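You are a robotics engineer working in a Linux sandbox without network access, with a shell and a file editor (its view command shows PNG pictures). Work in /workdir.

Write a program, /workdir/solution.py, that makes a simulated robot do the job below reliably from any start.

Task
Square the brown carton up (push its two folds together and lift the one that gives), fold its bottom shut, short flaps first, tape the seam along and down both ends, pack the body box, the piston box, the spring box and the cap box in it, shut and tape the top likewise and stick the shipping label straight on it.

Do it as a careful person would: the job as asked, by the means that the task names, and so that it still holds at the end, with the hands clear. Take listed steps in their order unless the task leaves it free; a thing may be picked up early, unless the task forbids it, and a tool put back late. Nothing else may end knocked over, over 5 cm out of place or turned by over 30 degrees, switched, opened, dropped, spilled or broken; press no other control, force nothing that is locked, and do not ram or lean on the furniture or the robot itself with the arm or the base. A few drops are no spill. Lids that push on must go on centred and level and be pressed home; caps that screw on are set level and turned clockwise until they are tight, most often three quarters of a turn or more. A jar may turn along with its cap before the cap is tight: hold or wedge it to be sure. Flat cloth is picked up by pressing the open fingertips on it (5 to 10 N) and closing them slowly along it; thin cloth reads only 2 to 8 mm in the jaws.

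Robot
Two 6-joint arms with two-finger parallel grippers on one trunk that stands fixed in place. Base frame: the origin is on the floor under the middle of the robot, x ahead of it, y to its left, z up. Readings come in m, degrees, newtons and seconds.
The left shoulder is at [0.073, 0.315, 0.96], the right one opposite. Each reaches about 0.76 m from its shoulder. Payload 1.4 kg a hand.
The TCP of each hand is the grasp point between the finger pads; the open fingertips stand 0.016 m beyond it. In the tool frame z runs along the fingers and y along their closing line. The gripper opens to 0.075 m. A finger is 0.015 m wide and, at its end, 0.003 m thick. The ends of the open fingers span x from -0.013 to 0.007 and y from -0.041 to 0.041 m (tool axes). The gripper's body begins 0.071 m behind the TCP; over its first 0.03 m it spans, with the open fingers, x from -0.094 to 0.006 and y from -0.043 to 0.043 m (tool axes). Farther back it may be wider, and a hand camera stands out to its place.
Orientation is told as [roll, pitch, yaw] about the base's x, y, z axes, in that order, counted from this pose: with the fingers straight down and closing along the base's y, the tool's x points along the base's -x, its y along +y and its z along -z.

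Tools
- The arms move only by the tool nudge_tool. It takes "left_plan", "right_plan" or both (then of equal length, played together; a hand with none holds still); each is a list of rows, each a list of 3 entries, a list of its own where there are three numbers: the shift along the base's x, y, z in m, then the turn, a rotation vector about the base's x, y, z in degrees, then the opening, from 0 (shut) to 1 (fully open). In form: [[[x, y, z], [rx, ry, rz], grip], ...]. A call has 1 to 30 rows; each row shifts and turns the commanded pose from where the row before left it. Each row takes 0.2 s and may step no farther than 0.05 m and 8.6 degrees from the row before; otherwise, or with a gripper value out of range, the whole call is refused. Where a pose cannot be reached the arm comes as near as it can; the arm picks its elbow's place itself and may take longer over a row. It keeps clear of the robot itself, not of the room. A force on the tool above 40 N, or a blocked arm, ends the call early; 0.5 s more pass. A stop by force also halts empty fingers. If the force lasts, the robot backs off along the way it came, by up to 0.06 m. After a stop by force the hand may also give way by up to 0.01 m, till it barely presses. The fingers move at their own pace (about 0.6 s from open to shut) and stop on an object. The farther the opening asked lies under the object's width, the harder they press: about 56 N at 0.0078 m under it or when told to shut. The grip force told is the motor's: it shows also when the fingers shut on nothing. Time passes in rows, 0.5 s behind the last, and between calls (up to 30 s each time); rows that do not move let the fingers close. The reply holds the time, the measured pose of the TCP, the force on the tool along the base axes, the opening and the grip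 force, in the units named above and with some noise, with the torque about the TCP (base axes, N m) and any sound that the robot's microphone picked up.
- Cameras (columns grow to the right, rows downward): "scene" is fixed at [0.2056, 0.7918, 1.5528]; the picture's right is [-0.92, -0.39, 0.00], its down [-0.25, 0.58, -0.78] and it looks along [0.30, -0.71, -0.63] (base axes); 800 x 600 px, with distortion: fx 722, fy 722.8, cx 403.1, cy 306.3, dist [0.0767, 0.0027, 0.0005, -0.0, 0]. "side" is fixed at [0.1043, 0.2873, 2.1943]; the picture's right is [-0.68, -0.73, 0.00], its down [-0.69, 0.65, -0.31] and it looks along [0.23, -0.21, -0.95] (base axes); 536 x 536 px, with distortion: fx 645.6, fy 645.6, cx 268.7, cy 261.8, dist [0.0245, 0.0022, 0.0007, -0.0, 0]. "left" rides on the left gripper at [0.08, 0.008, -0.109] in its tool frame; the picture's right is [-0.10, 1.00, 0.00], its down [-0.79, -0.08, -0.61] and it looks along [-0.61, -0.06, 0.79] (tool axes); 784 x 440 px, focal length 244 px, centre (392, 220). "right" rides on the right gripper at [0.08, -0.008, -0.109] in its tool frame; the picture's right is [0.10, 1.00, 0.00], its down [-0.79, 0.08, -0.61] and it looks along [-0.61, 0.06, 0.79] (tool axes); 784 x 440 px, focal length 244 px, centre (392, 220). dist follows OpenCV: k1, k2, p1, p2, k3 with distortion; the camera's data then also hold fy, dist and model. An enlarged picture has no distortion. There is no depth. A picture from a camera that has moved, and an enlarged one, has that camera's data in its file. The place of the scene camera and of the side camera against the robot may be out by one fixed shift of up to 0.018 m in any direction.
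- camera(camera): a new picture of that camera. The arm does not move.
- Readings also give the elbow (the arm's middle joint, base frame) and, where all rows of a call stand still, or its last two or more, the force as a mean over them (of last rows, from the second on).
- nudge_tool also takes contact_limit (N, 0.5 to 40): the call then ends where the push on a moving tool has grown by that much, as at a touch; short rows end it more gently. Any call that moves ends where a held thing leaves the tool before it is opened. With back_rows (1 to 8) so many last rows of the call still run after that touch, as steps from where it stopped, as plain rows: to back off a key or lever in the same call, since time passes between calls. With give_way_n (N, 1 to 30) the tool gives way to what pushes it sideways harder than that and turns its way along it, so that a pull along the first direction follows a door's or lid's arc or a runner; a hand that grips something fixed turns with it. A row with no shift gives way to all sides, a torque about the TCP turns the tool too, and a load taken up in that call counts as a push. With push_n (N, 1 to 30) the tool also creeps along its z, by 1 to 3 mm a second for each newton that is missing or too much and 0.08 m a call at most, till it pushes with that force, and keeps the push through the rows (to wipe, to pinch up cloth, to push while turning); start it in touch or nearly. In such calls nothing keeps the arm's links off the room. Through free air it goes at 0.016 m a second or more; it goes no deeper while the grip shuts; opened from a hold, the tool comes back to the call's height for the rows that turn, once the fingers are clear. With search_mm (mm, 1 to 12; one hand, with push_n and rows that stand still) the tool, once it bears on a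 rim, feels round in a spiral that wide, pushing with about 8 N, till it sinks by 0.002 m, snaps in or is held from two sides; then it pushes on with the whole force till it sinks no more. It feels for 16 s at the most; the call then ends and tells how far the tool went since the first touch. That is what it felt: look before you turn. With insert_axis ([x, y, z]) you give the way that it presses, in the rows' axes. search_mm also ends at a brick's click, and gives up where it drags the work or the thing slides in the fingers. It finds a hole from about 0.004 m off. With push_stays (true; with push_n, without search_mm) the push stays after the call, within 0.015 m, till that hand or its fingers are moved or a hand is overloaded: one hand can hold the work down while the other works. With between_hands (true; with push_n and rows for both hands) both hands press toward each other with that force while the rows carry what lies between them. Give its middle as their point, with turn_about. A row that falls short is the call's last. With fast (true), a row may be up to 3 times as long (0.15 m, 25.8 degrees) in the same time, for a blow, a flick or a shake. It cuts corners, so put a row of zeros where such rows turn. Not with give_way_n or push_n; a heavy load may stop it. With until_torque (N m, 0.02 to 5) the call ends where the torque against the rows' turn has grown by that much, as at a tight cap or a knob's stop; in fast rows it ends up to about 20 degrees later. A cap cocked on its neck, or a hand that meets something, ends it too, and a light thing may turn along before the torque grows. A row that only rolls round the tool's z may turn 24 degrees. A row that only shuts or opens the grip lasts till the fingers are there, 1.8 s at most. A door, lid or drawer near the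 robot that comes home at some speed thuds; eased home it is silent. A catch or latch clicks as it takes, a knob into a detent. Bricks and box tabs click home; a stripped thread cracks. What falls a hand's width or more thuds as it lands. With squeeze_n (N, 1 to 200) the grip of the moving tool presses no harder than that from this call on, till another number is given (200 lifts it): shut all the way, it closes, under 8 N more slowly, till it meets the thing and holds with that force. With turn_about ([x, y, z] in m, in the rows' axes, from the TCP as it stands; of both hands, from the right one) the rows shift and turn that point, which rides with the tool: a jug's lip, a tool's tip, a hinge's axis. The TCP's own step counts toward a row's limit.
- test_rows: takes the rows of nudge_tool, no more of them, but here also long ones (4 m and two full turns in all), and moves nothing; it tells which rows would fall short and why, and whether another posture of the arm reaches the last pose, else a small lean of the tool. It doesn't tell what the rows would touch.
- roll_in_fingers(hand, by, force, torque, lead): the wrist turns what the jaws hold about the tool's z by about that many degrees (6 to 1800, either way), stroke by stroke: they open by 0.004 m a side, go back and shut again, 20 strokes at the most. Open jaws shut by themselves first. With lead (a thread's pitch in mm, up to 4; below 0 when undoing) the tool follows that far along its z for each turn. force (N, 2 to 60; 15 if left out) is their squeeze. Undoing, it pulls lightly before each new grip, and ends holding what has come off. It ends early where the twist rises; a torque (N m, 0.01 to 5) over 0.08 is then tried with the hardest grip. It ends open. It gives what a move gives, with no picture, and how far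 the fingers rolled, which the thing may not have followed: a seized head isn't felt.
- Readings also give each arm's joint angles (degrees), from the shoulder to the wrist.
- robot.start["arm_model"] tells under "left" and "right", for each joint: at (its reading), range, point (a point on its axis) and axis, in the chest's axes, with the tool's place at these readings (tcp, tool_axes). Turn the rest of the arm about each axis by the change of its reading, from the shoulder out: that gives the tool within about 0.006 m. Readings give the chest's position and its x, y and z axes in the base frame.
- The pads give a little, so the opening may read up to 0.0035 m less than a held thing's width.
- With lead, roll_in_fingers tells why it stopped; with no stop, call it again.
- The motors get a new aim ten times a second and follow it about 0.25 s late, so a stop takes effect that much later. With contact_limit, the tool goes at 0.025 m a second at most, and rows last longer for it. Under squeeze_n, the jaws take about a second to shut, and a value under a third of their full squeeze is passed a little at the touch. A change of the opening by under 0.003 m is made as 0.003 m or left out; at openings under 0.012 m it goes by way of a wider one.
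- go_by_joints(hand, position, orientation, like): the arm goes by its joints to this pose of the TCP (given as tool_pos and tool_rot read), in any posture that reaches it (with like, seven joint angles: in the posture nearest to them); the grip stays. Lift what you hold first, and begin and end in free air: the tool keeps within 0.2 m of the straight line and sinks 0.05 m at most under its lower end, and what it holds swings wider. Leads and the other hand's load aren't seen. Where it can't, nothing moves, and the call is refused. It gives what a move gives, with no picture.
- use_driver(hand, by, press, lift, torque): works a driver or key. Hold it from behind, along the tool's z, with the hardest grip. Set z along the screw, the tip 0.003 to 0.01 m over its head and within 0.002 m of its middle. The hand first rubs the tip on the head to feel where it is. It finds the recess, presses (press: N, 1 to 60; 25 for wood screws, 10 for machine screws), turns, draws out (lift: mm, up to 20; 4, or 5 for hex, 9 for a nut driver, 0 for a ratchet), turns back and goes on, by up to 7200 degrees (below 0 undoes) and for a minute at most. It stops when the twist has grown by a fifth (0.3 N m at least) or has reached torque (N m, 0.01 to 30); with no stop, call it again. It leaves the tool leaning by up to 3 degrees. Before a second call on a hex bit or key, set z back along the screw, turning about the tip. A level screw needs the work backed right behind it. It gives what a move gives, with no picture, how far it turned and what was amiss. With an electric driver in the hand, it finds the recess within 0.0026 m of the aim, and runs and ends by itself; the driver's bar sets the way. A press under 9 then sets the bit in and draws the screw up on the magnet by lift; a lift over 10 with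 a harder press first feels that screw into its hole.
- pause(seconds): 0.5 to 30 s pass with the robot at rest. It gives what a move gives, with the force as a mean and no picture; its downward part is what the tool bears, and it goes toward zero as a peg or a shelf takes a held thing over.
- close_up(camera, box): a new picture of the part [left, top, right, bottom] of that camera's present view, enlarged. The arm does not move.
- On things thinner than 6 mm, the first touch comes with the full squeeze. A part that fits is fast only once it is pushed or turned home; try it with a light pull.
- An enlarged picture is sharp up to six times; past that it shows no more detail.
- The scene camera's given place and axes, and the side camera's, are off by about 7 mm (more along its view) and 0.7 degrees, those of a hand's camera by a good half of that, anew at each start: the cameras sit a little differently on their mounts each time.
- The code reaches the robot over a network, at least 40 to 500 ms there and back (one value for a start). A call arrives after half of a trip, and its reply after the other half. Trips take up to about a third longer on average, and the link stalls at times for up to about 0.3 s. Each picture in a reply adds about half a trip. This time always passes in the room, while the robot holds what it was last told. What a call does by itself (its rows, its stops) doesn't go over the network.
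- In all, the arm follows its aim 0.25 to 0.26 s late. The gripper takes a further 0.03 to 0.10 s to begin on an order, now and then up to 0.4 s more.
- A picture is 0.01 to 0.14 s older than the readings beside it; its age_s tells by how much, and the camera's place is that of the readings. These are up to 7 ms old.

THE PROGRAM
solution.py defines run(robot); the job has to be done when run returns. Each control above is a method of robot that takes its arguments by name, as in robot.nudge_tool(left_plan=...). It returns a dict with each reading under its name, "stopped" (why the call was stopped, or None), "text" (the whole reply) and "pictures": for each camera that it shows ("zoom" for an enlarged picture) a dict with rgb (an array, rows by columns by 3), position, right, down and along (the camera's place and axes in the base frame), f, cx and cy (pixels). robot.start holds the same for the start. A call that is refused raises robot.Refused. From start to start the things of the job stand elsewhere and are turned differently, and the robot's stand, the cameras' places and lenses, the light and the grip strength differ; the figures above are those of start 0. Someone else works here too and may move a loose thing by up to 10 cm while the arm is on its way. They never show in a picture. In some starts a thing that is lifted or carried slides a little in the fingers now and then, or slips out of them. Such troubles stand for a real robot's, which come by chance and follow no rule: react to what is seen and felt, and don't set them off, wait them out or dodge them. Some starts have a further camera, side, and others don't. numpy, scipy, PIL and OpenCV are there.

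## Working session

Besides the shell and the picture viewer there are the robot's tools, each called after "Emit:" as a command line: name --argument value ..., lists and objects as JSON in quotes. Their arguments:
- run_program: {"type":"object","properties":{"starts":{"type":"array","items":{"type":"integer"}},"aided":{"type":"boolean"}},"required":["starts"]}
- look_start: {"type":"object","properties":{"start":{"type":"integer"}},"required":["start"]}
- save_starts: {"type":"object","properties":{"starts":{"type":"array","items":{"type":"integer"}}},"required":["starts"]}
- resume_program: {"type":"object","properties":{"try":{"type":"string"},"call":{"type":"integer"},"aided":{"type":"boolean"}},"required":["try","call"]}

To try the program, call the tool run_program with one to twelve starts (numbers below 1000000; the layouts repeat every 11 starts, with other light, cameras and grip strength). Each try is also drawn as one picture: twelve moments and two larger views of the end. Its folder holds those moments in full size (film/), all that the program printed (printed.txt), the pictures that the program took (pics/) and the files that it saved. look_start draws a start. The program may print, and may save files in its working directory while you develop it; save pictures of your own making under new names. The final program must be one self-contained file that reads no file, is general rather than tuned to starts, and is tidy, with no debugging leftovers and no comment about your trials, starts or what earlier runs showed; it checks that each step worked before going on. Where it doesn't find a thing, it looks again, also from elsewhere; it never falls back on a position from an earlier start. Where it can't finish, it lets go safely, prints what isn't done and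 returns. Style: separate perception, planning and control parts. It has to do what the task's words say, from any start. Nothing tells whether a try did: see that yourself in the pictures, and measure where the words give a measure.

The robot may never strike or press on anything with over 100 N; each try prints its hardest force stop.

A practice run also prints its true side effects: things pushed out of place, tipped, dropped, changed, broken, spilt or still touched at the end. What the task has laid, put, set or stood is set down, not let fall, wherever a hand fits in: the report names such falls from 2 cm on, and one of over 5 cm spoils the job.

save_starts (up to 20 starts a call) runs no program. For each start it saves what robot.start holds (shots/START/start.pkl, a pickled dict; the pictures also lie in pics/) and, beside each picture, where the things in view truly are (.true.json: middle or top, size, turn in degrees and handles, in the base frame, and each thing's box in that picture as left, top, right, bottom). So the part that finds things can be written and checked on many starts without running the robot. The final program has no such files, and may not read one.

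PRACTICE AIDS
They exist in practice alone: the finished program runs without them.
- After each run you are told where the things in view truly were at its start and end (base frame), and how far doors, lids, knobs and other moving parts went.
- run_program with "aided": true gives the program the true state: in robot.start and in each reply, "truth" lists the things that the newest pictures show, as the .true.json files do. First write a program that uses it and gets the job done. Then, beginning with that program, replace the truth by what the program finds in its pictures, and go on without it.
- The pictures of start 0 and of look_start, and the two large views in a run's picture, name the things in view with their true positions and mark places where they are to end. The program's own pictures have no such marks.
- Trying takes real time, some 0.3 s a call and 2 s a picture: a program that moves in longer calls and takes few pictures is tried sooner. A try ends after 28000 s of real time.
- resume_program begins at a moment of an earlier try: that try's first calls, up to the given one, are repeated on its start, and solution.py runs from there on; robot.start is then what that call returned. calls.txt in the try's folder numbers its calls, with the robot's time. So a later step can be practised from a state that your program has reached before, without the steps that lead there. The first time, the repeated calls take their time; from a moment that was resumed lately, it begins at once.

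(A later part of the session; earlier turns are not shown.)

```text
truly, at the end (base frame, m): brown carton middle [0.528, -0.089, 0.79], turned 158.0 degrees; shipping label middle [0.433, -0.351, 0.815], turned -106.0 degrees; label feeder middle [0.458, -0.358, 0.777], turned -106.0 degrees; red tape gun middle [0.402, -0.22, 0.769], turned 161.0 degrees; brown carton front top flap middle [0.543, -0.054, 0.838], turned to 90.2 degrees (shut 90.0, open 0.0); blue t-shirt middle [0.702, -0.419, 0.78], its own corners (two of the hem, then the upper outer ends) [[0.746, -0.478, 0.745], [0.698, -0.442, 0.745], [0.709, -0.32, 0.745], [0.785, -0.458, 0.745]], the middle of its top edge [0.695, -0.394, 0.801], 17% lying open; shirt basket middle [0.7, -0.415, 0.765], turned -90.0 degrees; grey goods tray middle [0.498, 0.393, 0.745], turned -90.0 degrees; brown carton right top flap middle [0.493, 0.009, 0.834], turned to 89.9 degrees (shut 90.0, open 0.0); brown carton right wall middle [0.458, 0.023, 0.79], turned to 89.2 degrees (shut 90.0, open 0.0); brown carton left top flap middle [0.62, -0.044, 0.834], turned to 89.9 degrees (shut 90.0, open 0.0); brown carton left wall middle [0.655, -0.059, 0.79], turned to 89.2 degrees (shut 90.0, open 0.0); brown carton back top flap middle [0.571, 0.018, 0.838], turned to 90.1 degrees (shut 90.0, open 0.0); brown carton back wall middle [0.585, 0.054, 0.79], turned to 90.8 degrees (shut 90.0, open 0.0)
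truly, parts that move: brown carton back bottom flap turns from 90 (shut) to 0 (open) degrees: 0 at the start, -2.7 to 90.3 on the way, 90 at the end; brown carton right bottom flap turns from 90 (shut) to 0 (open) degrees: -0 at the start, -0 to 143.7 on the way, 89.7 at the end; brown carton front bottom flap turns from 90 (shut) to 0 (open) degrees: 0 at the start, -2.7 to 90.4 on the way, 90 at the end; brown carton left bottom flap turns from 90 (shut) to 0 (open) degrees: 0 at the start, 0 to 145.8 on the way, 89.7 at the end; brown carton back wall turns from 90 (shut) to 0 (open) degrees: 178 at the start, 45 to 178 on the way, 90.8 at the end; brown carton left wall turns from 90 (shut) to 0 (open) degrees: 2 at the start, 2 to 135 on the way, 89.2 at the end; brown carton back top flap turns from 90 (shut) to 0 (open) degrees: 0 at the start, -1 to 90.3 on the way, 90.1 at the end; brown carton left top flap turns from 90 (shut) to 0 (open) degrees: 0 at the start, -5 to 132.3 on the way, 89.9 at the end
Trying again: an arm was stopped

start 39: the program ran to its end; ended at 515 s after 196 calls; force stops 0; side effects: none; picture: runs/069_start39/film.png
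truly, at the start (base frame, m): brown carton middle [0.403, 0.165, 0.742], turned -90.0 degrees; body box middle [0.337, 0.437, 0.762], turned -88.0 degrees; brown carton inside top [0.361, 0.165, 0.818], turned -90.0 degrees; piston box middle [0.337, 0.349, 0.762], turned -93.0 degrees; spring box middle [0.459, 0.437, 0.762], turned -91.0 degrees; cap box middle [0.459, 0.349, 0.762], turned -87.0 degrees; shipping label middle [0.377, -0.33, 0.815], turned -90.0 degrees; brown carton back bottom flap middle [0.317, 0.015, 0.751], turned to 0.0 degrees (shut 90.0, open 0.0); brown carton right bottom flap middle [0.321, -0.015, 0.744], turned to -0.0 degrees (shut 90.0, open 0.0); grey goods tray middle [0.398, 0.393, 0.745], turned -90.0 degrees; brown carton back wall middle [0.403, 0.015, 0.751], turned to 178.0 degrees (shut 90.0, open 0.0); brown carton front bottom flap middle [0.317, 0.165, 0.742], turned to 0.0 degrees (shut 90.0, open 0.0); brown carton right wall middle [0.403, -0.015, 0.744], turned to 2.0 degrees (shut 90.0, open 0.0); brown carton left bottom flap middle [0.321, 0.195, 0.748], turned to 0.0 degrees (shut 90.0, open 0.0); brown carton left wall middle [0.403, 0.195, 0.748], turned to 2.0 degrees (shut 90.0, open 0.0); brown carton back top flap middle [0.49, 0.015, 0.751], turned to 0.0 degrees (shut 90.0, open 0.0)
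truly, at the end (base frame, m): brown carton middle [0.526, 0.124, 0.742], turned -92.0 degrees; body box middle [0.337, 0.437, 0.762], turned -88.0 degrees; brown carton inside top [0.484, 0.125, 0.819], turned -92.0 degrees; piston box middle [0.337, 0.349, 0.762], turned -93.0 degrees; spring box middle [0.459, 0.437, 0.762], turned -91.0 degrees; cap box middle [0.459, 0.349, 0.762], turned -87.0 degrees; shipping label middle [0.377, -0.33, 0.815], turned -90.0 degrees; brown carton back bottom flap middle [0.44, 0.133, 0.895], turned to 0.2 degrees (shut 90.0, open 0.0); brown carton right bottom flap middle [0.44, 0.023, 0.819], turned to 0.1 degrees (shut 90.0, open 0.0); brown carton back wall middle [0.527, 0.129, 0.895], turned to 87.9 degrees (shut 90.0, open 0.0); brown carton left bottom flap middle [0.448, 0.236, 0.819], turned to 0.4 degrees (shut 90.0, open 0.0); brown carton front bottom flap middle [0.44, 0.127, 0.742], turned to -0.1 degrees (shut 90.0, open 0.0); brown carton right wall middle [0.522, 0.02, 0.819], turned to 92.1 degrees (shut 90.0, open 0.0); brown carton left wall middle [0.531, 0.233, 0.819], turned to 92.1 degrees (shut 90.0, open 0.0); brown carton back top flap middle [0.613, 0.126, 0.895], turned to 0.0 degrees (shut 90.0, open 0.0); brown carton right top flap middle [0.605, 0.017, 0.818], turned to 0.0 degrees (shut 90.0, open 0.0)
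truly, parts that move: brown carton back bottom flap turns from 90 (shut) to 0 (open) degrees: 0 at the start, 0 to 0.2 on the way, 0.2 at the end; brown carton right bottom flap turns from 90 (shut) to 0 (open) degrees: -0 at the start, -0 to 0.1 on the way, 0.1 at the end; brown carton back wall turns from 90 (shut) to 0 (open) degrees: 178 at the start, 45 to 178 on the way, 87.9 at the end; brown carton front bottom flap turns from 90 (shut) to 0 (open) degrees: 0 at the start, -0.1 to 0 on the way, -0.1 at the end; brown carton right wall turns from 90 (shut) to 0 (open) degrees: 2 at the start, 2 to 135 on the way, 92.1 at the end; brown carton left bottom flap turns from 90 (shut) to 0 (open) degrees: 0 at the start, 0 to 0.4 on the way, 0.4 at the end; brown carton left wall turns from 90 (shut) to 0 (open) degrees: 2 at the start, 2 to 92.1 on the way, 92.1 at the end; brown carton back top flap turns from 90 (shut) to 0 (open) degrees: 0 at the start, 0 to 0 on the way, 0 at the end
Trying again: an arm was stopped on its way
Trying again: an arm was stopped on its way

start 40: the program ran to its end; ended at 901 s after 530 calls; force stops 1, the hardest at 40 N; side effects: none; picture: runs/069_start40/film.png
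truly, at the start (base frame, m): brown carton middle [0.422, 0.057, 0.742], turned -72.0 degrees; body box middle [0.387, 0.341, 0.762], turned -89.0 degrees; brown carton inside top [0.382, 0.043, 0.818], turned -72.0 degrees; piston box middle [0.385, 0.253, 0.762], turned -94.0 degrees; spring box middle [0.509, 0.339, 0.762], turned -92.0 degrees; cap box middle [0.507, 0.251, 0.762], turned -88.0 degrees; shipping label middle [0.429, -0.471, 0.815], turned -83.0 degrees; grey goods tray middle [0.447, 0.296, 0.745], turned -91.0 degrees; brown carton left wall middle [0.413, 0.085, 0.748], turned to 2.0 degrees (shut 90.0, open 0.0); brown carton left bottom flap middle [0.335, 0.059, 0.748], turned to 0.0 degrees (shut 90.0, open 0.0); label feeder middle [0.455, -0.467, 0.777], turned -83.0 degrees; brown carton left top flap middle [0.491, 0.111, 0.748], turned to 0.0 degrees (shut 90.0, open 0.0); brown carton front bottom flap middle [0.34, 0.03, 0.742], turned to 0.0 degrees (shut 90.0, open 0.0); brown carton front top flap middle [0.504, 0.084, 0.742], turned to 0.0 degrees (shut 90.0, open 0.0); red tape gun middle [0.457, -0.293, 0.769], turned -1.0 degrees; brown carton right bottom flap middle [0.4, -0.14, 0.744], turned to -0.0 degrees (shut 90.0, open 0.0)
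truly, at the end (base frame, m): brown carton middle [0.555, 0.068, 0.742], turned -88.0 degrees; body box middle [0.387, 0.341, 0.762], turned -89.0 degrees; brown carton inside top [0.513, 0.066, 0.819], turned -88.0 degrees; piston box middle [0.385, 0.253, 0.762], turned -94.0 degrees; spring box middle [0.509, 0.339, 0.762], turned -92.0 degrees; cap box middle [0.507, 0.251, 0.762], turned -88.0 degrees; shipping label middle [0.429, -0.471, 0.815], turned -83.0 degrees; brown carton front bottom flap middle [0.468, 0.065, 0.743], turned to 1.1 degrees (shut 90.0, open 0.0); brown carton back bottom flap middle [0.473, -0.085, 0.751], turned to 0.6 degrees (shut 90.0, open 0.0); brown carton left bottom flap middle [0.471, 0.095, 0.749], turned to -0.7 degrees (shut 90.0, open 0.0); brown carton back wall middle [0.56, -0.082, 0.751], turned to 178.0 degrees (shut 90.0, open 0.0); brown carton left wall middle [0.554, 0.098, 0.748], turned to 2.0 degrees (shut 90.0, open 0.0); brown carton back top flap middle [0.646, -0.079, 0.751], turned to -0.8 degrees (shut 90.0, open 0.0); brown carton front top flap middle [0.641, 0.071, 0.742], turned to 1.0 degrees (shut 90.0, open 0.0); brown carton left top flap middle [0.636, 0.1, 0.749], turned to -0.7 degrees (shut 90.0, open 0.0); grey goods tray middle [0.447, 0.296, 0.745], turned -91.0 degrees
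truly, parts that move: brown carton left wall turns from 90 (shut) to 0 (open) degrees: 2 at the start, 2 to 8.7 on the way, 2 at the end; brown carton left bottom flap turns from 90 (shut) to 0 (open) degrees: 0 at the start, -1 to 2.3 on the way, -0.7 at the end; brown carton left top flap turns from 90 (shut) to 0 (open) degrees: 0 at the start, -0.7 to 0 on the way, -0.7 at the end; brown carton front bottom flap turns from 90 (shut) to 0 (open) degrees: 0 at the start, -2 to 1.2 on the way, 1.1 at the end; brown carton front top flap turns from 90 (shut) to 0 (open) degrees: 0 at the start, 0 to 1 on the way, 1 at the end; brown carton right bottom flap turns from 90 (shut) to 0 (open) degrees: -0 at the start, -1.8 to 0.2 on the way, -0.2 at the end; brown carton back bottom flap turns from 90 (shut) to 0 (open) degrees: 0 at the start, 0 to 2.6 on the way, 0.6 at the end; brown carton back wall turns from 90 (shut) to 0 (open) degrees: 178 at the start, 171.3 to 178 on the way, 178 at the end
Trying again: the carton did not open
Trying again: the carton does not stay square
Trying again: the carton does not stay square
Trying again: the carton does not stay square
Trying again: an arm was stopped

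start 41: the program ran to its end; ended at 1230 s after 784 calls; force stops 0; side effects: spares spring on the floor; spares spring broken; spares spring was dropped, not set down; picture: runs/069_start41/film.png
truly, at the start (base frame, m): brown carton middle [0.455, 0.102, 0.742], turned -72.0 degrees; body box middle [0.437, 0.387, 0.762], turned -88.0 degrees; brown carton inside top [0.415, 0.089, 0.818], turned -72.0 degrees; piston box middle [0.437, 0.299, 0.762], turned -93.0 degrees; spring box middle [0.559, 0.387, 0.762], turned -91.0 degrees; cap box middle [0.559, 0.299, 0.762], turned -87.0 degrees; shipping label middle [0.434, -0.424, 0.815], turned -98.0 degrees; brown carton front bottom flap middle [0.373, 0.076, 0.742], turned to 0.0 degrees (shut 90.0, open 0.0); brown carton back bottom flap middle [0.418, -0.067, 0.751], turned to 0.0 degrees (shut 90.0, open 0.0); brown carton left bottom flap middle [0.368, 0.105, 0.748], turned to 0.0 degrees (shut 90.0, open 0.0); brown carton back wall middle [0.5, -0.041, 0.751], turned to 178.0 degrees (shut 90.0, open 0.0); brown carton left wall middle [0.446, 0.13, 0.748], turned to 2.0 degrees (shut 90.0, open 0.0); grey goods tray middle [0.498, 0.343, 0.745], turned -90.0 degrees; brown carton left top flap middle [0.525, 0.155, 0.748], turned to 0.0 degrees (shut 90.0, open 0.0); brown carton front top flap middle [0.538, 0.128, 0.742], turned to 0.0 degrees (shut 90.0, open 0.0); brown carton back top flap middle [0.583, -0.015, 0.751], turned to 0.0 degrees (shut 90.0, open 0.0)
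truly, at the end (base frame, m): brown carton middle [0.375, 0.083, 0.79], turned 75.0 degrees; body box middle [0.409, 0.026, 0.764], turned -19.0 degrees; brown carton inside top [0.449, 0.064, 0.748], turned 75.0 degrees; piston box middle [0.472, 0.009, 0.764], turned 167.0 degrees; spring box middle [-0.324, 0.197, 0.021], turned -128.0 degrees; cap box middle [0.492, 0.104, 0.764], turned -22.0 degrees; shipping label middle [0.434, -0.424, 0.815], turned -98.0 degrees; red tape gun middle [0.403, -0.26, 0.769], turned -180.0 degrees; brown carton right top flap middle [0.476, 0.167, 0.872], turned to 1.2 degrees (shut 90.0, open 0.0); label feeder middle [0.46, -0.428, 0.777], turned -98.0 degrees; brown carton front top flap middle [0.375, 0.083, 0.876], turned to 0.8 degrees (shut 90.0, open 0.0); grey goods tray middle [0.498, 0.343, 0.745], turned -90.0 degrees; brown carton right wall middle [0.477, 0.168, 0.79], turned to 89.4 degrees (shut 90.0, open 0.0); brown carton left top flap middle [0.422, -0.039, 0.872], turned to 0.0 degrees (shut 90.0, open 0.0); brown carton right bottom flap middle [0.467, 0.131, 0.746], turned to 89.7 degrees (shut 90.0, open 0.0); brown carton back top flap middle [0.524, 0.046, 0.876], turned to -0.5 degrees (shut 90.0, open 0.0)
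truly, parts that move: brown carton front bottom flap turns from 90 (shut) to 0 (open) degrees: 0 at the start, -4.1 to 90.4 on the way, 90.1 at the end; brown carton back bottom flap turns from 90 (shut) to 0 (open) degrees: 0 at the start, -4.4 to 90.3 on the way, 89.9 at the end; brown carton left bottom flap turns from 90 (shut) to 0 (open) degrees: 0 at the start, 0 to 148.5 on the way, 89.7 at the end; brown carton back wall turns from 90 (shut) to 0 (open) degrees: 178 at the start, 46.3 to 178 on the way, 90.6 at the end; brown carton left wall turns from 90 (shut) to 0 (open) degrees: 2 at the start, 2 to 130.5 on the way, 89.4 at the end; brown carton left top flap turns from 90 (shut) to 0 (open) degrees: 0 at the start, 0 to 0 on the way, 0 at the end; brown carton front top flap turns from 90 (shut) to 0 (open) degrees: 0 at the start, -1.8 to 2.5 on the way, 0.8 at the end; brown carton back top flap turns from 90 (shut) to 0 (open) degrees: 0 at the start, -0.5 to 2.4 on the way, -0.5 at the end
Trying again: the carton did not tip over
Trying again: the spring box is not in the hand
Trying again: the spring box is not to be seen
Trying again: the spring box is not to be seen

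start 42: the program ran to its end; ended at 1216 s after 833 calls; force stops 1, the hardest at 40 N; side effects: spares spring broken; ship label is still touched; picture: runs/069_start42/film.png
truly, at the start (base frame, m): brown carton middle [0.478, 0.003, 0.742], turned -99.0 degrees; body box middle [0.437, 0.287, 0.762], turned -88.0 degrees; brown carton inside top [0.436, 0.01, 0.818], turned -99.0 degrees; piston box middle [0.437, 0.199, 0.762], turned -93.0 degrees; spring box middle [0.559, 0.287, 0.762], turned -91.0 degrees; cap box middle [0.559, 0.199, 0.762], turned -87.0 degrees; shipping label middle [0.425, -0.48, 0.815], turned -107.0 degrees; label feeder middle [0.45, -0.487, 0.777], turned -107.0 degrees; brown carton right bottom flap middle [0.369, -0.162, 0.744], turned to -0.0 degrees (shut 90.0, open 0.0); brown carton right wall middle [0.45, -0.175, 0.744], turned to 2.0 degrees (shut 90.0, open 0.0); brown carton back bottom flap middle [0.37, -0.132, 0.751], turned to 0.0 degrees (shut 90.0, open 0.0); red tape gun middle [0.573, -0.308, 0.769], turned -2.0 degrees; brown carton back wall middle [0.455, -0.145, 0.751], turned to 178.0 degrees (shut 90.0, open 0.0); grey goods tray middle [0.498, 0.243, 0.745], turned -90.0 degrees; brown carton back top flap middle [0.54, -0.158, 0.751], turned to 0.0 degrees (shut 90.0, open 0.0); orange t-shirt middle [0.702, 0.492, 0.78], its own corners (two of the hem, then the upper outer ends) [[0.746, 0.432, 0.745], [0.698, 0.468, 0.745], [0.708, 0.59, 0.745], [0.785, 0.453, 0.745]], the middle of its top edge [0.695, 0.516, 0.801], 17% lying open
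truly, at the end (base frame, m): brown carton middle [0.534, -0.073, 0.79], turned 156.0 degrees; shipping label middle [0.437, -0.478, 0.826], turned -109.0 degrees; label feeder middle [0.457, -0.482, 0.777], turned -120.0 degrees; red tape gun middle [0.397, -0.33, 0.769], turned 177.0 degrees; blue t-shirt middle [0.702, -0.568, 0.78], its own corners (two of the hem, then the upper outer ends) [[0.747, -0.628, 0.745], [0.698, -0.592, 0.745], [0.709, -0.47, 0.745], [0.785, -0.607, 0.745]], the middle of its top edge [0.695, -0.544, 0.801], 17% lying open; shirt basket middle [0.7, -0.565, 0.765], turned -90.0 degrees; grey goods tray middle [0.498, 0.243, 0.745], turned -90.0 degrees; brown carton right wall middle [0.468, 0.04, 0.79], turned to 89.9 degrees (shut 90.0, open 0.0); brown carton right top flap middle [0.503, 0.025, 0.834], turned to 89.9 degrees (shut 90.0, open 0.0)
truly, parts that move: brown carton right bottom flap turns from 90 (shut) to 0 (open) degrees: -0 at the start, -0 to 141.5 on the way, 89.7 at the end; brown carton right wall turns from 90 (shut) to 0 (open) degrees: 2 at the start, 2 to 91.6 on the way, 89.9 at the end; brown carton back bottom flap turns from 90 (shut) to 0 (open) degrees: 0 at the start, -2.2 to 90.3 on the way, 90 at the end; brown carton back wall turns from 90 (shut) to 0 (open) degrees: 178 at the start, 45.2 to 178 on the way, 90.1 at the end; brown carton back top flap turns from 90 (shut) to 0 (open) degrees: 0 at the start, -2.8 to 90.3 on the way, 90.2 at the end; brown carton left bottom flap turns from 90 (shut) to 0 (open) degrees: 0 at the start, 0 to 139.5 on the way, 89.7 at the end; brown carton right top flap turns from 90 (shut) to 0 (open) degrees: -0 at the start, -5 to 133.1 on the way, 89.9 at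 the end; brown carton front bottom flap turns from 90 (shut) to 0 (open) degrees: 0 at the start, -0.1 to 90.3 on the way, 90 at the end

start 43: the program ran to its end; ended at 1468 s after 929 calls; force stops 0; side effects: spares body broken; spares spring broken; spares cap broken; picture: runs/069_start43/film.png
truly, at the start (base frame, m): brown carton middle [0.505, 0.207, 0.742], turned -66.0 degrees; body box middle [0.44, 0.49, 0.762], turned -88.0 degrees; brown carton inside top [0.466, 0.19, 0.818], turned -66.0 degrees; piston box middle [0.439, 0.402, 0.762], turned -93.0 degrees; spring box middle [0.562, 0.489, 0.762], turned -91.0 degrees; cap box middle [0.561, 0.401, 0.762], turned -87.0 degrees; shipping label middle [0.437, -0.316, 0.815], turned -106.0 degrees; brown carton back bottom flap middle [0.486, 0.035, 0.751], turned to 0.0 degrees (shut 90.0, open 0.0); brown carton front bottom flap middle [0.426, 0.172, 0.742], turned to 0.0 degrees (shut 90.0, open 0.0); brown carton left bottom flap middle [0.417, 0.201, 0.748], turned to 0.0 degrees (shut 90.0, open 0.0); brown carton right bottom flap middle [0.501, 0.009, 0.744], turned to -0.0 degrees (shut 90.0, open 0.0); brown carton back wall middle [0.565, 0.069, 0.751], turned to 178.0 degrees (shut 90.0, open 0.0); brown carton left wall middle [0.493, 0.234, 0.748], turned to 2.0 degrees (shut 90.0, open 0.0); red tape gun middle [0.576, -0.1, 0.769], turned 0.0 degrees; grey goods tray middle [0.5, 0.445, 0.745], turned -90.0 degrees; brown carton back top flap middle [0.644, 0.104, 0.751], turned to 0.0 degrees (shut 90.0, open 0.0)
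truly, at the end (base frame, m): brown carton middle [0.588, -0.012, 0.79], turned 165.0 degrees; cap box middle [0.567, 0.115, 0.764], turned 74.0 degrees; shipping label middle [0.603, 0.033, 0.84], turned -105.0 degrees; label feeder middle [0.462, -0.323, 0.777], turned -106.0 degrees; grey goods tray middle [0.501, 0.445, 0.745], turned -90.0 degrees; brown carton right wall middle [0.504, 0.09, 0.79], turned to 89.6 degrees (shut 90.0, open 0.0); brown carton right top flap middle [0.541, 0.08, 0.834], turned to 89.8 degrees (shut 90.0, open 0.0)
truly, parts that move: brown carton back bottom flap turns from 90 (shut) to 0 (open) degrees: 0 at the start, -1.8 to 90.3 on the way, 90 at the end; brown carton front bottom flap turns from 90 (shut) to 0 (open) degrees: 0 at the start, -2.3 to 90.3 on the way, 90 at the end; brown carton left bottom flap turns from 90 (shut) to 0 (open) degrees: 0 at the start, 0 to 144 on the way, 89.7 at the end; brown carton right bottom flap turns from 90 (shut) to 0 (open) degrees: -0 at the start, -0 to 143.3 on the way, 89.7 at the end; brown carton back wall turns from 90 (shut) to 0 (open) degrees: 178 at the start, 45 to 178 on the way, 90.4 at the end; brown carton left wall turns from 90 (shut) to 0 (open) degrees: 2 at the start, 2 to 135 on the way, 89.6 at the end; brown carton back top flap turns from 90 (shut) to 0 (open) degrees: 0 at the start, -4.3 to 90.3 on the way, 89.9 at the end; brown carton left top flap turns from 90 (shut) to 0 (open) degrees: 0 at the start, -5.2 to 133.1 on the way, 89.8 at the end
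```

```bash
cd /workdir && for s in 33 34 35 36 37 38 39 40 41 42 43; do echo "== $s"; grep -E '!!|checkpoint|^cp|held|creased' runs/069_start$s/log.txt | cut -c1-150 | head -40; done | head -200; sed -n 311,549p src/steps.py > /dev/null; head -30 runs/069_start33/log.txt | cut -c1-180
```

```text
== 33
== checkpoint survey call 56
   see 97 gun 0.67 (siscleri) at [ 0.434 -0.271  0.769] h180 from prior [ 1. -1.] 0.6 tilt 0 ERR -2.2 -5.0 0.0 | 0.0 0.0 0.7 !!
== checkpoint gun call 97
== checkpoint blank call 114
== checkpoint square call 156
== checkpoint up call 177
   !! body 193 move left -0.002
   !! body 194 move left -0.01
   !! body 194 move right -0.005
   !! body 195 move left -0.022
   !! body 195 move right -0.016
   !! body 197 move left -0.02
   !! body 197 move right -0.015
   !! body 198 move left -0.012
   !! body 198 move right -0.007
   !! body 199 move left -0.009
   !! body 199 move right -0.004
   !! body 200 move left -0.019
   !! body 200 move right -0.014
   !! body 202 move left -0.017
   !! body 202 move right -0.012
   !! body 203 move left -0.012
   !! body 203 move right -0.007
   !! body 204 move left -0.009
   !! body 204 move right -0.004
   !! body 205 move left -0.018
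   !! body 205 move right -0.013
   !! body 207 move left -0.017
   !! body 207 move right -0.012
== checkpoint short-1 call 212
== checkpoint turned-1 call 230
   !! body 248 move right -0.008
   !! body 264 move left -0.008
   !! body 265 move left -0.017
== checkpoint long-1 call 287
   !! STOP 320 stopped in row 6 (right hand): the arm was blocked; the commanded pose is now the measured one ['stopped in row 6 (right hand): the arm
!! RETRY 324 seal the tape is not cut
   !! STOP 325 stopped in row 7 (right hand): the arm was blocked; the commanded pose is now the measured one ['heard: snap', 'stopped in row 7 (right
   !! arms 325 0.016
   !! STOP 326 stopped in row 8 (right hand): the arm was blocked; the commanded pose is now the measured one ['stopped in row 8 (right hand): the arm
== 34
== checkpoint survey call 57
== checkpoint gun call 98
== checkpoint blank call 115
   see 146 carton 0.40/0.42/0.40/0.40/0.40/0.42/0.42/0.42 (sisc) at [ 0.544 -0.015  0.742] h-90 from prior [ 5. -2.] 1.4 open 10/23  ERR 5.7 -6.7 -22.
!! RETRY 147 square_up the carton did not open
== checkpoint blank call 176
   see 211 carton 0.37/0.40/0.37/0.37/0.37/0.39/0.39/0.39 (sisc) at [ 0.55  -0.014  0.742] h-90 from prior [ 4. -3.] 1.4 open 10/25  ERR 5.5 -8.1 -26.
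!! RETRY 212 square_up the carton did not open
== checkpoint blank call 241
   see 278 carton 0.38/0.40/0.38/0.38/0.38/0.39/0.42/0.42 (sisc) at [ 0.551 -0.012  0.742] h-91 from prior [ 8. -3.] 1.7 open 9/22  ERR 8.2 -7.9 -24.8
!! RETRY 279 square_up the carton did not open
== checkpoint blank call 308
   see 341 carton 0.36/0.35/0.36/0.36/0.36/0.35/0.35/0.35 (sisc) at [ 0.541 -0.015  0.742] h-93 from prior [-7. -4.] 2.9 open 9/2  ERR -6.3 -10.3 -29.
!! RETRY 342 square_up the carton did not open
== checkpoint blank call 371
   see 408 carton 0.43/0.47/0.43/0.43/0.43/0.46/0.46/0.46 (sisc) at [ 0.551 -0.011  0.742] h-91 from prior [ 5. -2.] 1.0 open 10/22  ERR 5.8 -6.1 -21.
!! RETRY 409 square_up the carton did not open
== checkpoint blank call 438
   see 473 carton 0.36/0.36/0.37/0.36/0.37/0.37/0.40/0.40 (sisc) at [ 0.557 -0.012  0.742] h-91 from prior [ 7. -4.] 2.0 open 9/23  ERR 9.0 -9.2 -27.2
!! FAILED 474 the carton did not open
== 35
== checkpoint survey call 56
== checkpoint gun call 97
== checkpoint blank call 114
== checkpoint square call 158
!! RETRY 160 bring an arm was stopped on its way
   !! body 164 move right -0.004
   !! margin 186 right -5.4 [ 28.  48.  35.  72.  64. -41.]
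== checkpoint up call 212
   !! body 227 move left -0.007
   !! body 228 move left -0.01
   !! body 228 move right -0.001
   !! body 229 move left -0.02
   !! body 229 move right -0.009
   !! body 230 move left -0.025
   !! body 230 move right -0.014
   !! body 232 move left -0.024
   !! body 232 move right -0.012
   !! body 233 move left -0.012
   !! body 233 move right -0.006
   !! body 234 move left -0.011
   !! body 234 move right -0.002
   !! body 235 move left -0.019
   !! body 235 move right -0.008
   !! body 236 move left -0.025
   !! body 236 move right -0.013
   !! body 238 move left -0.024
   !! body 238 move right -0.012
   !! body 239 move left -0.012
   !! body 239 move right -0.006
   !! body 240 move left -0.01
   !! body 240 move right -0.001
   !! body 241 move left -0.021
   !! body 241 move right -0.01
   !! body 242 move left -0.026
   !! body 242 move right -0.014
   !! body 244 move left -0.024
   !! body 244 move right -0.013
== checkpoint short-1 call 249
== checkpoint turned-1 call 268
   !! body 286 move right -0.009
== 36
   !! margin 1 left 1.7 [-20. -20. 111.  63.  73. -31.]
== checkpoint survey call 56
== checkpoint gun call 97
== checkpoint blank call 114
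   !! body 154 move right -0.021
   !! body 156 move right -0.02
== checkpoint square call 165
== checkpoint up call 185
   !! body 199 move left -0.0
   !! body 200 move left -0.007
   !! body 200 move right -0.002
   !! body 201 move left -0.012
   !! body 201 move right -0.006
   !! body 202 move left -0.02
   !! body 202 move right -0.014
   !! body 203 move left -0.026
   !! body 203 move right -0.019
   !! body 205 move left -0.024
   !! body 205 move right -0.018
   !! body 206 move left -0.013
   !! body 206 move right -0.01
   !! body 207 move left -0.013
   !! body 207 move right -0.006
   !! body 208 move left -0.02
   !! body 208 move right -0.014
   !! body 209 move left -0.025
   !! body 209 move right -0.019
   !! body 211 move left -0.024
   !! body 211 move right -0.018
   !! body 212 move left -0.013
   !! body 212 move right -0.01
   !! body 213 move left -0.013
   !! body 213 move right -0.005
   !! body 214 move left -0.02
   !! body 214 move right -0.014
   !! body 215 move left -0.025
   !! body 215 move right -0.019
   !! body 217 move left -0.024
   !! body 217 move right -0.018
== checkpoint short-1 call 222
== 37
== checkpoint survey call 57
   see 101 gun 0.63/0.63/0.63/0.63 (siscleri) at [ 0.332 -0.314  0.769] h179 from prior [ 0. -0.] 0.6 tilt 0 ERR -3.5 -3.9 0.0 | 0.0 0.0 -0.4 !!
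== checkpoint gun call 101
== checkpoint blank call 132
   see 169 carton 0.18/0.21/0.14/0.14/0.19/0.19/0.17/0.29 (sisc) at [0.557 0.041 0.742] h-85 from prior [ 8. 18.] 5.4 open 6/18  ERR 9.7 7.6 -41.1 | -
!! RETRY 170 square_up the carton did not open
== checkpoint blank call 211
   see 248 carton 0.19/0.28/0.16/0.16/0.21/0.28/0.28/0.30 (sisc) at [0.554 0.032 0.742] h-87 from prior [ 7. 10.] 4.4 open 8/19  ERR 7.8 1.8 -33.8 | -
!! RETRY 249 square_up the carton did not open
== checkpoint blank call 289
   !! margin 330 right -1.0 [  5.  62.  28.  89.  36. -19.]
== checkpoint square call 334
== checkpoint up call 372
   !! body 389 move left -0.008
   !! body 390 move left -0.012
   !! body 390 move right -0.007
   !! body 391 move left -0.023
   !! body 391 move right -0.017
   !! body 392 move left -0.028
   !! body 392 move right -0.021
   !! body 394 move left -0.026
   !! body 394 move right -0.02
   !! body 395 move left -0.013
   !! body 395 move right -0.01
   !! body 396 move left -0.014
   !! body 396 move right -0.007
   !! body 397 move left -0.022
   !! body 397 move right -0.016
   !! body 398 move left -0.028
   !! body 398 move right -0.02
   !! body 400 move left -0.026
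   !! body 400 move right -0.019
   !! body 401 move left -0.013
   !! body 401 move right -0.01
   !! body 402 move left -0.013
   !! body 402 move right -0.007
   !! body 403 move left -0.021
   !! body 403 move right -0.015
   !! body 404 move left -0.027
   !! body 404 move right -0.021
== 38
== checkpoint survey call 56
== checkpoint gun call 99
== checkpoint blank call 116
== checkpoint square call 161
== checkpoint up call 200
   !! body 217 move left -0.01
   !! body 218 move left -0.016
   !! body 218 move right -0.004
   !! body 219 move left -0.028
   !! body 219 move right -0.014
   !! body 221 move left -0.026
   !! body 221 move right -0.012
   !! body 222 move left -0.013
   !! body 222 move right -0.008
1 survey t4 L 299 359 1032 e -1 -1 2/0 -0 -0 F 0 -0 0 w75 | R 299 -358 1032 e -1 2 2/-0 -0 -0 F 1 0 0 w75
   search carton [ 0.484 -0.045  0.742] 70.0 0.687
   search gun [ 0.615 -0.205  0.769] 0.0 0.621
   search label [ 0.505 -0.37   0.816] -120.0 0.406
   search body box [0.49  0.395 0.762] 90.0 0.571
   search piston box [0.49  0.31  0.762] 90.0 0.595
   search spring box [0.615 0.395 0.762] 90.0 0.529
   search cap box [0.615 0.31  0.762] 90.0 0.572
   search tray [0.555 0.35  0.745] 90.0 0.546
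6 survey t20 L 300 360 1027 e 0 0 -3/-0 1 0 F 1 0 1 w75 | R 298 -360 1026 e -2 0 -4/0 1 -0 F -1 -0 -1 w75
   plan survey left 448
7 survey t24 L 383 396 861 e -2 -1 -2/-0 0 0 F -0 -1 -0 w75
9 survey t30 L 560 -3 858 e -1 -2 -0/-0 -0 -0 F -1 0 0 w75
11 survey t35 L 587 283 1024 e 0 -1 -0/-0 0 -0 F 1 -1 -1 w75
13 survey t39 L 344 30 914 e -1 -0 0/0 0 -0 F -0 -1 1 w75
15 survey t43 L 370 343 1012 e -1 -2 2/0 -0 -0 F 1 -0 1 w75
17 survey t48 L 425 97 879 e -2 -0 -4/0 0 -0 F -0 -0 1 w75
19 survey t55 L 281 124 1031 e -1 -0 2/0 -1 -0 F 0 -2 -1 w75
21 survey t59 L 440 17 975 e -0 0 -2/0 0 0 F -0 1 0 w75
23 survey t64 L 553 93 937 e 0 0 -1/0 -0 -0 F -4 0 0 w75
25 survey t68 L 438 -135 931 e -2 -1 -2/0 0 -0 F 1 -0 0 w75
27 survey t73 L 283 66 1043 e -0 1 3/-0 -0 0 F 0 -1 1 w75
29 survey t78 L 463 118 930 e -0 1 -3/0 1 0 F -1 0 1 w75
31 survey t83 L 301 360 1031 e 1 -0 1/0 -1 -0 F 0 -0 -0 w75
   plan survey right 421
32 survey t89 R 296 -320 899 e -0 -0 -2/-0 0 -0 F -0 0 -0 w75
34 survey t94 R 287 -48 917 e 0 -0 0/0 0 -0 F 1 0 1 w75
36 survey t98 R 472 94 915 e -1 0 -2/-0 0 0 F -2 -1 -0 w75
38 survey t102 R 492 -87 1021 e 0 -0 -2/0 -0 0 F -2 -1 -1 w75
40 survey t106 R 402 144 913 e -1 1 -2/0 -0 -0 F 0 2 0 w75
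```

```bash
cd /workdir && sed -n 308,552p src/steps.py
```

```text
            self.mark('blank')  #DEV
        self.open_blank()

    # Turning the carton over

    def bring(self, x, y, seam, end):
        """Stand the carton here with this end up, if need be by way of other places."""
        world, goal = self.world, standing_pose(x, y, seam, end)
        kind = FlapCarrying if world.goods else FlapSliding
        anywhere = range(0, 360, 45), [(-0.03, 0.12), (-0.08, 0.08), (-30, 30)]
        legs = []

        def go():
            plan, mark = kind.plan(world, goal, end)
            if mark < 0.25 and 'anywhere' not in legs:
                (plan, mark), leg = kind.plan(world, goal, end, *anywhere), 'anywhere'
                if mark < 0.15 and not world.standing() and 'slide' not in legs:
                    bearing, *slack = HANDY[end]
                    turn = rot(Z, bearing - heading(-end * world.carton.R[:, 1]))
                    handy = Pose(world.carton * BODY_MIDDLE, turn @ world.carton.R) * Pose(-BODY_MIDDLE)
                    slide, slide_mark = FlapSliding.plan(world, handy, end, (0,), slack)
                    if slide_mark > mark:
                        plan, leg = slide, 'slide'
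            else:
                leg = 'direct'
            hand = plan.hand_name
            self.arms.travel(world.room(), **{OTHER[hand]: REST[OTHER[hand]], hand: plan.hand(0, 0, 0.055)}, grips={hand: FLAP_GRIP})
            return plan, leg

        while len(legs) < 5:
            plan, leg = self.close_in('carton', go, 0.007)
            self.carry_by_flap(plan)
            legs.append(leg)
            distance, angle = (world.carton * Pose(BODY_MIDDLE)).gap(plan.goal * Pose(BODY_MIDDLE))
            if leg == 'direct' and distance < 0.025 and angle < 10:
                return
        raise Failed('the carton does not get to its place')

    def carry_by_flap(self, plan):
        arms, world, hand = self.arms, self.world, plan.hand_name
        arms.move(**{hand: plan.hand(0, 0)}, step=0.015)
        arms.settle(hand, within=0.002)
        arms.set_grip(**{hand: 0})
        log('   flap grip', arms.width(hand))  #DEV
        if not 0.001 < arms.width(hand) < 0.009 and not DRY:
            raise Failed('the flap is not in the hand')
        arms.load[hand], self.maybe = (plan.grasp.inv().p, CARTON_WEIGHT), [(pose, world.opening, world.flaps) for pose in (world.carton, plan.goal)]
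        arms.move(**{hand: [plan.hand(share) for share in np.linspace(0, 1, 13)]}, step=0.02)
        arms.settle(hand, within=0.003)
        arms.load[hand] = None
        arms.move(**{hand: plan.hand(1, -0.001)}, step=0.008)
        arms.set_grip(**{hand: FLAP_GRIP})
        arms.move(**{hand: plan.hand(1, 0, 0.05)}, step=0.02)
        world.carton = plan.goal
        self.withdraw(**{hand: -0.025 * plan.hand(1, 0).R[:, 2]})
        self.find('carton', *self.maybe[:1])

    def tip_over(self):
        """Lay the carton from its open end on to a short wall."""
        arms, world = self.arms, self.world

        def go():
            plan, _ = Tipping.plan(world)
            left, right, across = plan.hands(0)
            self.approach({'left': 1, 'right': 1}, left=(left, 0.015 * Z + 0.025 * across), right=(right, 0.015 * Z - 0.025 * across))
            return plan

        def pinch(stages, squeeze=8.0, **pace):
            hands = [plan.hands(*stage) for stage in stages]
            arms.move([(left, -squeeze * across) for left, _, across in hands], [(right, squeeze * across) for _, right, across in hands], **pace)

        plan = self.close_in('carton', go)
        left, right, across = plan.hands(0)
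        arms.point = {'left': pad_of(left.R, -across), 'right': pad_of(right.R, across)}
        self.maybe = [(pose, world.opening, world.flaps) for pose in (world.carton, plan.body(90) * plan.carton)]
        pinch([(0, 0, 0.008)], 0, step=0.015)
        arms.settle('left', 'right', within=0.002)
        pinch([(0,)], 1.5, step=0.004)
        pinch([(0,)])
        arms.load = {hand: (arms.point[hand], CARTON_WEIGHT / 2) for hand in SIDE}
        for first, last, lift in ((0, 8, 0.0), (8, 30, 0.0), (30, plan.CREST, 0.002), (plan.CREST, 70, 0.002), (70, 90, 0.003)):
            pinch([(tilt, lift) for tilt in np.linspace(first, last, 8)[1:]], step=0.01)
        arms.load = {hand: None for hand in SIDE}
        pinch([(90, -0.005)], step=0.004)
        pinch([(90, -0.003, 0), (90, 0, 0.012)], 0, step=0.008)
        arms.point = {hand: FINGERTIP for hand in SIDE}
        world.carton, across = plan.body(90) * plan.carton, plan.hands(90)[2]
        self.withdraw(left=0.015 * Z + 0.02 * across, right=0.015 * Z - 0.02 * across)
        self.find('carton', *self.maybe[:1])
        if world.standing():
            raise Failed('the carton did not tip over')

    # Folding

    def reach_flaps(self, kind, last, **radii):
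        """Plan the folding of two flaps and bring the hands to them."""
        arms, world = self.arms, self.world

        def go():
            plan, _ = kind.plan(world, last)
            self.approach({hand: opening / FULL_OPENING for hand, opening in plan.OPENINGS.items()},
                          **{hand: (plan.hand(hand, plan.first[hand], 0.008, radii.get(hand)), 0.02 * plan.rim.R @ plan.way(hand)) for hand in SIDE})
            return plan

        plan = self.close_in('carton', go, 0.01)
        plan.rim = rim_of(world.carton)[0]
        arms.move(**{hand: plan.hand(hand, plan.first[hand], 0.008, radii.get(hand)) for hand in SIDE}, step=0.012)
        arms.settle('left', 'right', within=0.003)
        return plan

    def bend(self, plan, hands, steady=None, fold=None):
        """Fold the flaps of these hands, always aiming a little beyond where they have got to.
        `steady` holds the pose and the force of the other hand if that stays; it takes up the push."""
        arms, first = self.arms, min(plan.first[hand] for hand in hands)
        fold = fold or first - 8
        shift, strength, axis, higher = np.zeros(3), 0.9, plan.rim.R @ plan.AXIS, dict.fromkeys(hands, 0.0)
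        for _ in range(40):
            goal = min(fold + 12, plan.last)
            keys = {hand: (plan.hand(hand, goal, 0, plan.radius(goal) + higher[hand]).shifted(shift),
                           strength * np.clip((goal - first) / 20, 0, 1) * plan.push(hand, (fold + goal) / 2)) for hand in hands}
            if steady:
                push = axis @ keys[hands[0]][1]
                keys[OTHER[hands[0]]] = steady[0], steady[1] - push * axis - 0.6 * max(0.0, abs(push) - 4) * Z
            arms.move(**keys, hold=15 if strength > 2 else 0)
            if steady:
                shift = axis * (axis @ (arms.touch(OTHER[hands[0]]) - steady[0] * FINGERTIP))
            reached = {hand: plan.reached(hand, arms.touch(hand) - shift) for hand in hands}
            higher = {hand: np.clip(0.8 * higher[hand] + 0.6 * reached[hand][1], -0.008, 0.012) for hand in hands}
            fold = np.mean([reached[hand][0] for hand in hands])
            strength = np.clip(strength + 0.018 * (goal - fold), 0.5, 2.7)
            if strength > 2.6: spy(arms)  #DEV
            log('        goal', goal, 'fold', fold, 'shift', round(1000 * (shift @ axis)), 'strength', strength, 'low', [round(1000 * r[1]) for r in reached.values()])  #DEV
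            if (fold > goal + 18 or max(abs(low) for _, low in reached.values()) > 0.02) and not DRY:
                raise Failed('the fingers slip off the flap')
            if fold > plan.last - 5:
                return
        raise Failed('a flap does not fold')

    def fold_short_flaps(self):
        arms, world = self.arms, self.world
        last = 143 if rim_of(world.carton)[1] < 0 else 138
        if world.opening < 80:
            raise Failed('the carton is not square')
        plan = self.reach_flaps(ShortFolding, last)
        self.maybe = self.with_flaps(X, (30, 30), (75, 75))
        self.bend(plan, list(SIDE))
        for k in range(HOLDS):
            if k:
                self.bend(plan, list(SIDE), fold=78)
            arms.wait(3)
            arms.move(*([plan.hand(hand, fold) for fold in np.linspace(last, 68, 5)[1:]] for hand in SIDE), step=0.006)
        world.flaps.update({upper_flap(world.carton, way): last - SPRING_BACK for way in (X, -X)})
        self.withdraw(left=0.02 * Z, right=0.02 * Z)
        self.find('carton')

    def with_flaps(self, axis, *pairs):
        """States of the carton with the left and right upper flaps along this axis of the rim at these folds."""
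        world = self.world
        flaps = [upper_flap(world.carton, side_way(rim_of(world.carton)[0], axis, hand)) for hand in SIDE]
        return [(world.carton, world.opening, {**world.flaps, **dict(zip(flaps, pair))}) for pair in pairs]

    def crease(self, flap):
        arms, world = self.arms, self.world

        def go():
            plan = Creasing.plan(world, flap)
            hand = plan.hand_name
            arms.travel(world.room(), **{OTHER[hand]: REST[OTHER[hand]], hand: plan.hand(0, 0.06)}, grips={hand: FLAP_GRIP})
            return plan

        plan = self.close_in('carton', go, 0.007)
        hand, plan.carton, self.maybe = plan.hand_name, world.carton, self.with_flaps(Y, (0, 25))
        arms.move(**{hand: plan.hand(0)}, step=0.015)
        arms.settle(hand, within=0.002)
        arms.set_grip(**{hand: 0})
        arms.point[hand] = plan.hand(30).inv() * (rim_of(world.carton)[0] * (0.03 * side_way(rim_of(world.carton)[0], Y, 'right')))
        arms.move(**{hand: [(plan.hand(fold), -8 * Z) for fold in np.linspace(0, plan.LAST, 6)]}, turn=3)
        for more in (4, 8, 12):
            log('   creased', plan.fold(arms.pose(hand)))  #DEV
            if plan.fold(arms.pose(hand)) < plan.LAST:
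                arms.move(**{hand: (plan.hand(plan.LAST + more), -8 * Z)}, turn=2)
        spy(arms)  #DEV
        arms.wait(6)
        arms.move(**{hand: [(plan.hand(40), -4 * Z), plan.hand(28)]}, turn=3)
        arms.point[hand], world.flaps[flap] = FINGERTIP, 28
        arms.set_grip(**{hand: FLAP_GRIP})
        arms.move(**{hand: plan.hand(28, 0.06)}, step=0.02)
        arms.travel(world.room(), **{hand: REST[hand]})
        self.find('carton')

    def fold_long_flaps(self):
        arms, world = self.arms, self.world
        plan = self.reach_flaps(LongFolding, 90, left=LongFolding.BRACE)
        flaps = {hand: upper_flap(world.carton, plan.way(hand)) for hand in SIDE}
        self.maybe = self.with_flaps(Y, (0, 20), (0, 50), (50, 50), (90, 90))
        self.bend(plan, ['right'], (plan.hand('left', plan.first['left'] + 8, 0, plan.BRACE), NO_FORCE))
        world.flaps[flaps['right']] = 90
        inward = -plan.rim.R @ plan.way('right')
        arms.push(left=NO_FORCE, right=-8 * Z)
        hook = arms.pose('right')
        hook = hook.shifted((FULL_OPENING - plan.HOOK) / 2 * np.sign(hook.R[:, 1] @ inward) * hook.R[:, 1])
        arms.move((arms.pose('left'), -4 * inward), (hook, 4 * inward - 8 * Z), {'right': plan.HOOK / FULL_OPENING}, step=0.005)
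        arms.move(arms.pose('left').shifted(0.006 * inward), (arms.pose('right'), -9 * Z), step=0.012)
        self.eyes.follow('carton')
        plan.rim = rim_of(world.carton)[0]
        arms.move(plan.hand('left', plan.first['left'], 0.006), step=0.012)
        self.bend(plan, ['left'], (arms.pose('right'), -9 * Z))
        arms.push(left=-9 * Z, right=-9 * Z)
        world.flaps[flaps['left']] = 90
        self.eyes.follow('carton')
        plan.rim = rim_of(world.carton)[0]
        arms.wait(12)
        arms.move(left=[plan.hand('left', fold, 0.004) for fold in (70, 50, 30)], step=0.015)
        world.flaps[flaps['left']] = 48
        self.eyes.follow('carton')
        plan.rim = rim_of(world.carton)[0]
        self.withdraw(left=plan.rim.R @ (0.02 * plan.way('left') + 0.015 * Z))
        arms.travel(world.room(), left=plan.seam_hand(40, 0.012)[0].shifted(0.015 * Z), grips={'left': SEAM_OPENING / FULL_OPENING})
        extra = {}
        for fold in np.linspace(40, 90, 6):
            pose, push = plan.seam_hand(fold)
            arms.steer({'left': (pose, 6.0 * push * max(0, fold - 52) / 38)}, extra, 4.0)
        self.seam_hold = plan.seam_hand(90)[0]
        arms.move(left=(self.seam_hold, -15 * Z))
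        world.flaps.update({upper_flap(world.carton, way): 90 for way in (X, -X, Y, -Y)})
        arms.push(right=NO_FORCE)
        arms.move(right=arms.pose('right').shifted(0.008 * Z - 0.012 * inward))
        self.withdraw(right=0.035 * Z - 0.02 * inward)
        self.eyes.follow('carton')

    def hold_seam(self):
        """Press on flaps that are shut already."""
        arms, world = self.arms, self.world

        def go():
            pose = LongFolding.plan(world, 90)[0].seam_hand(90)[0]
            arms.travel(world.room(), left=pose.shifted(0.04 * Z), grips={'left': SEAM_OPENING / FULL_OPENING})
            return pose

        self.seam_hold = self.close_in('carton', go, 0.008)
        arms.move(left=[self.seam_hold.shifted(0.004 * Z), (self.seam_hold, -15 * Z)], step=0.012)

    # Packing

    def take_goods(self, name, grasp):
```

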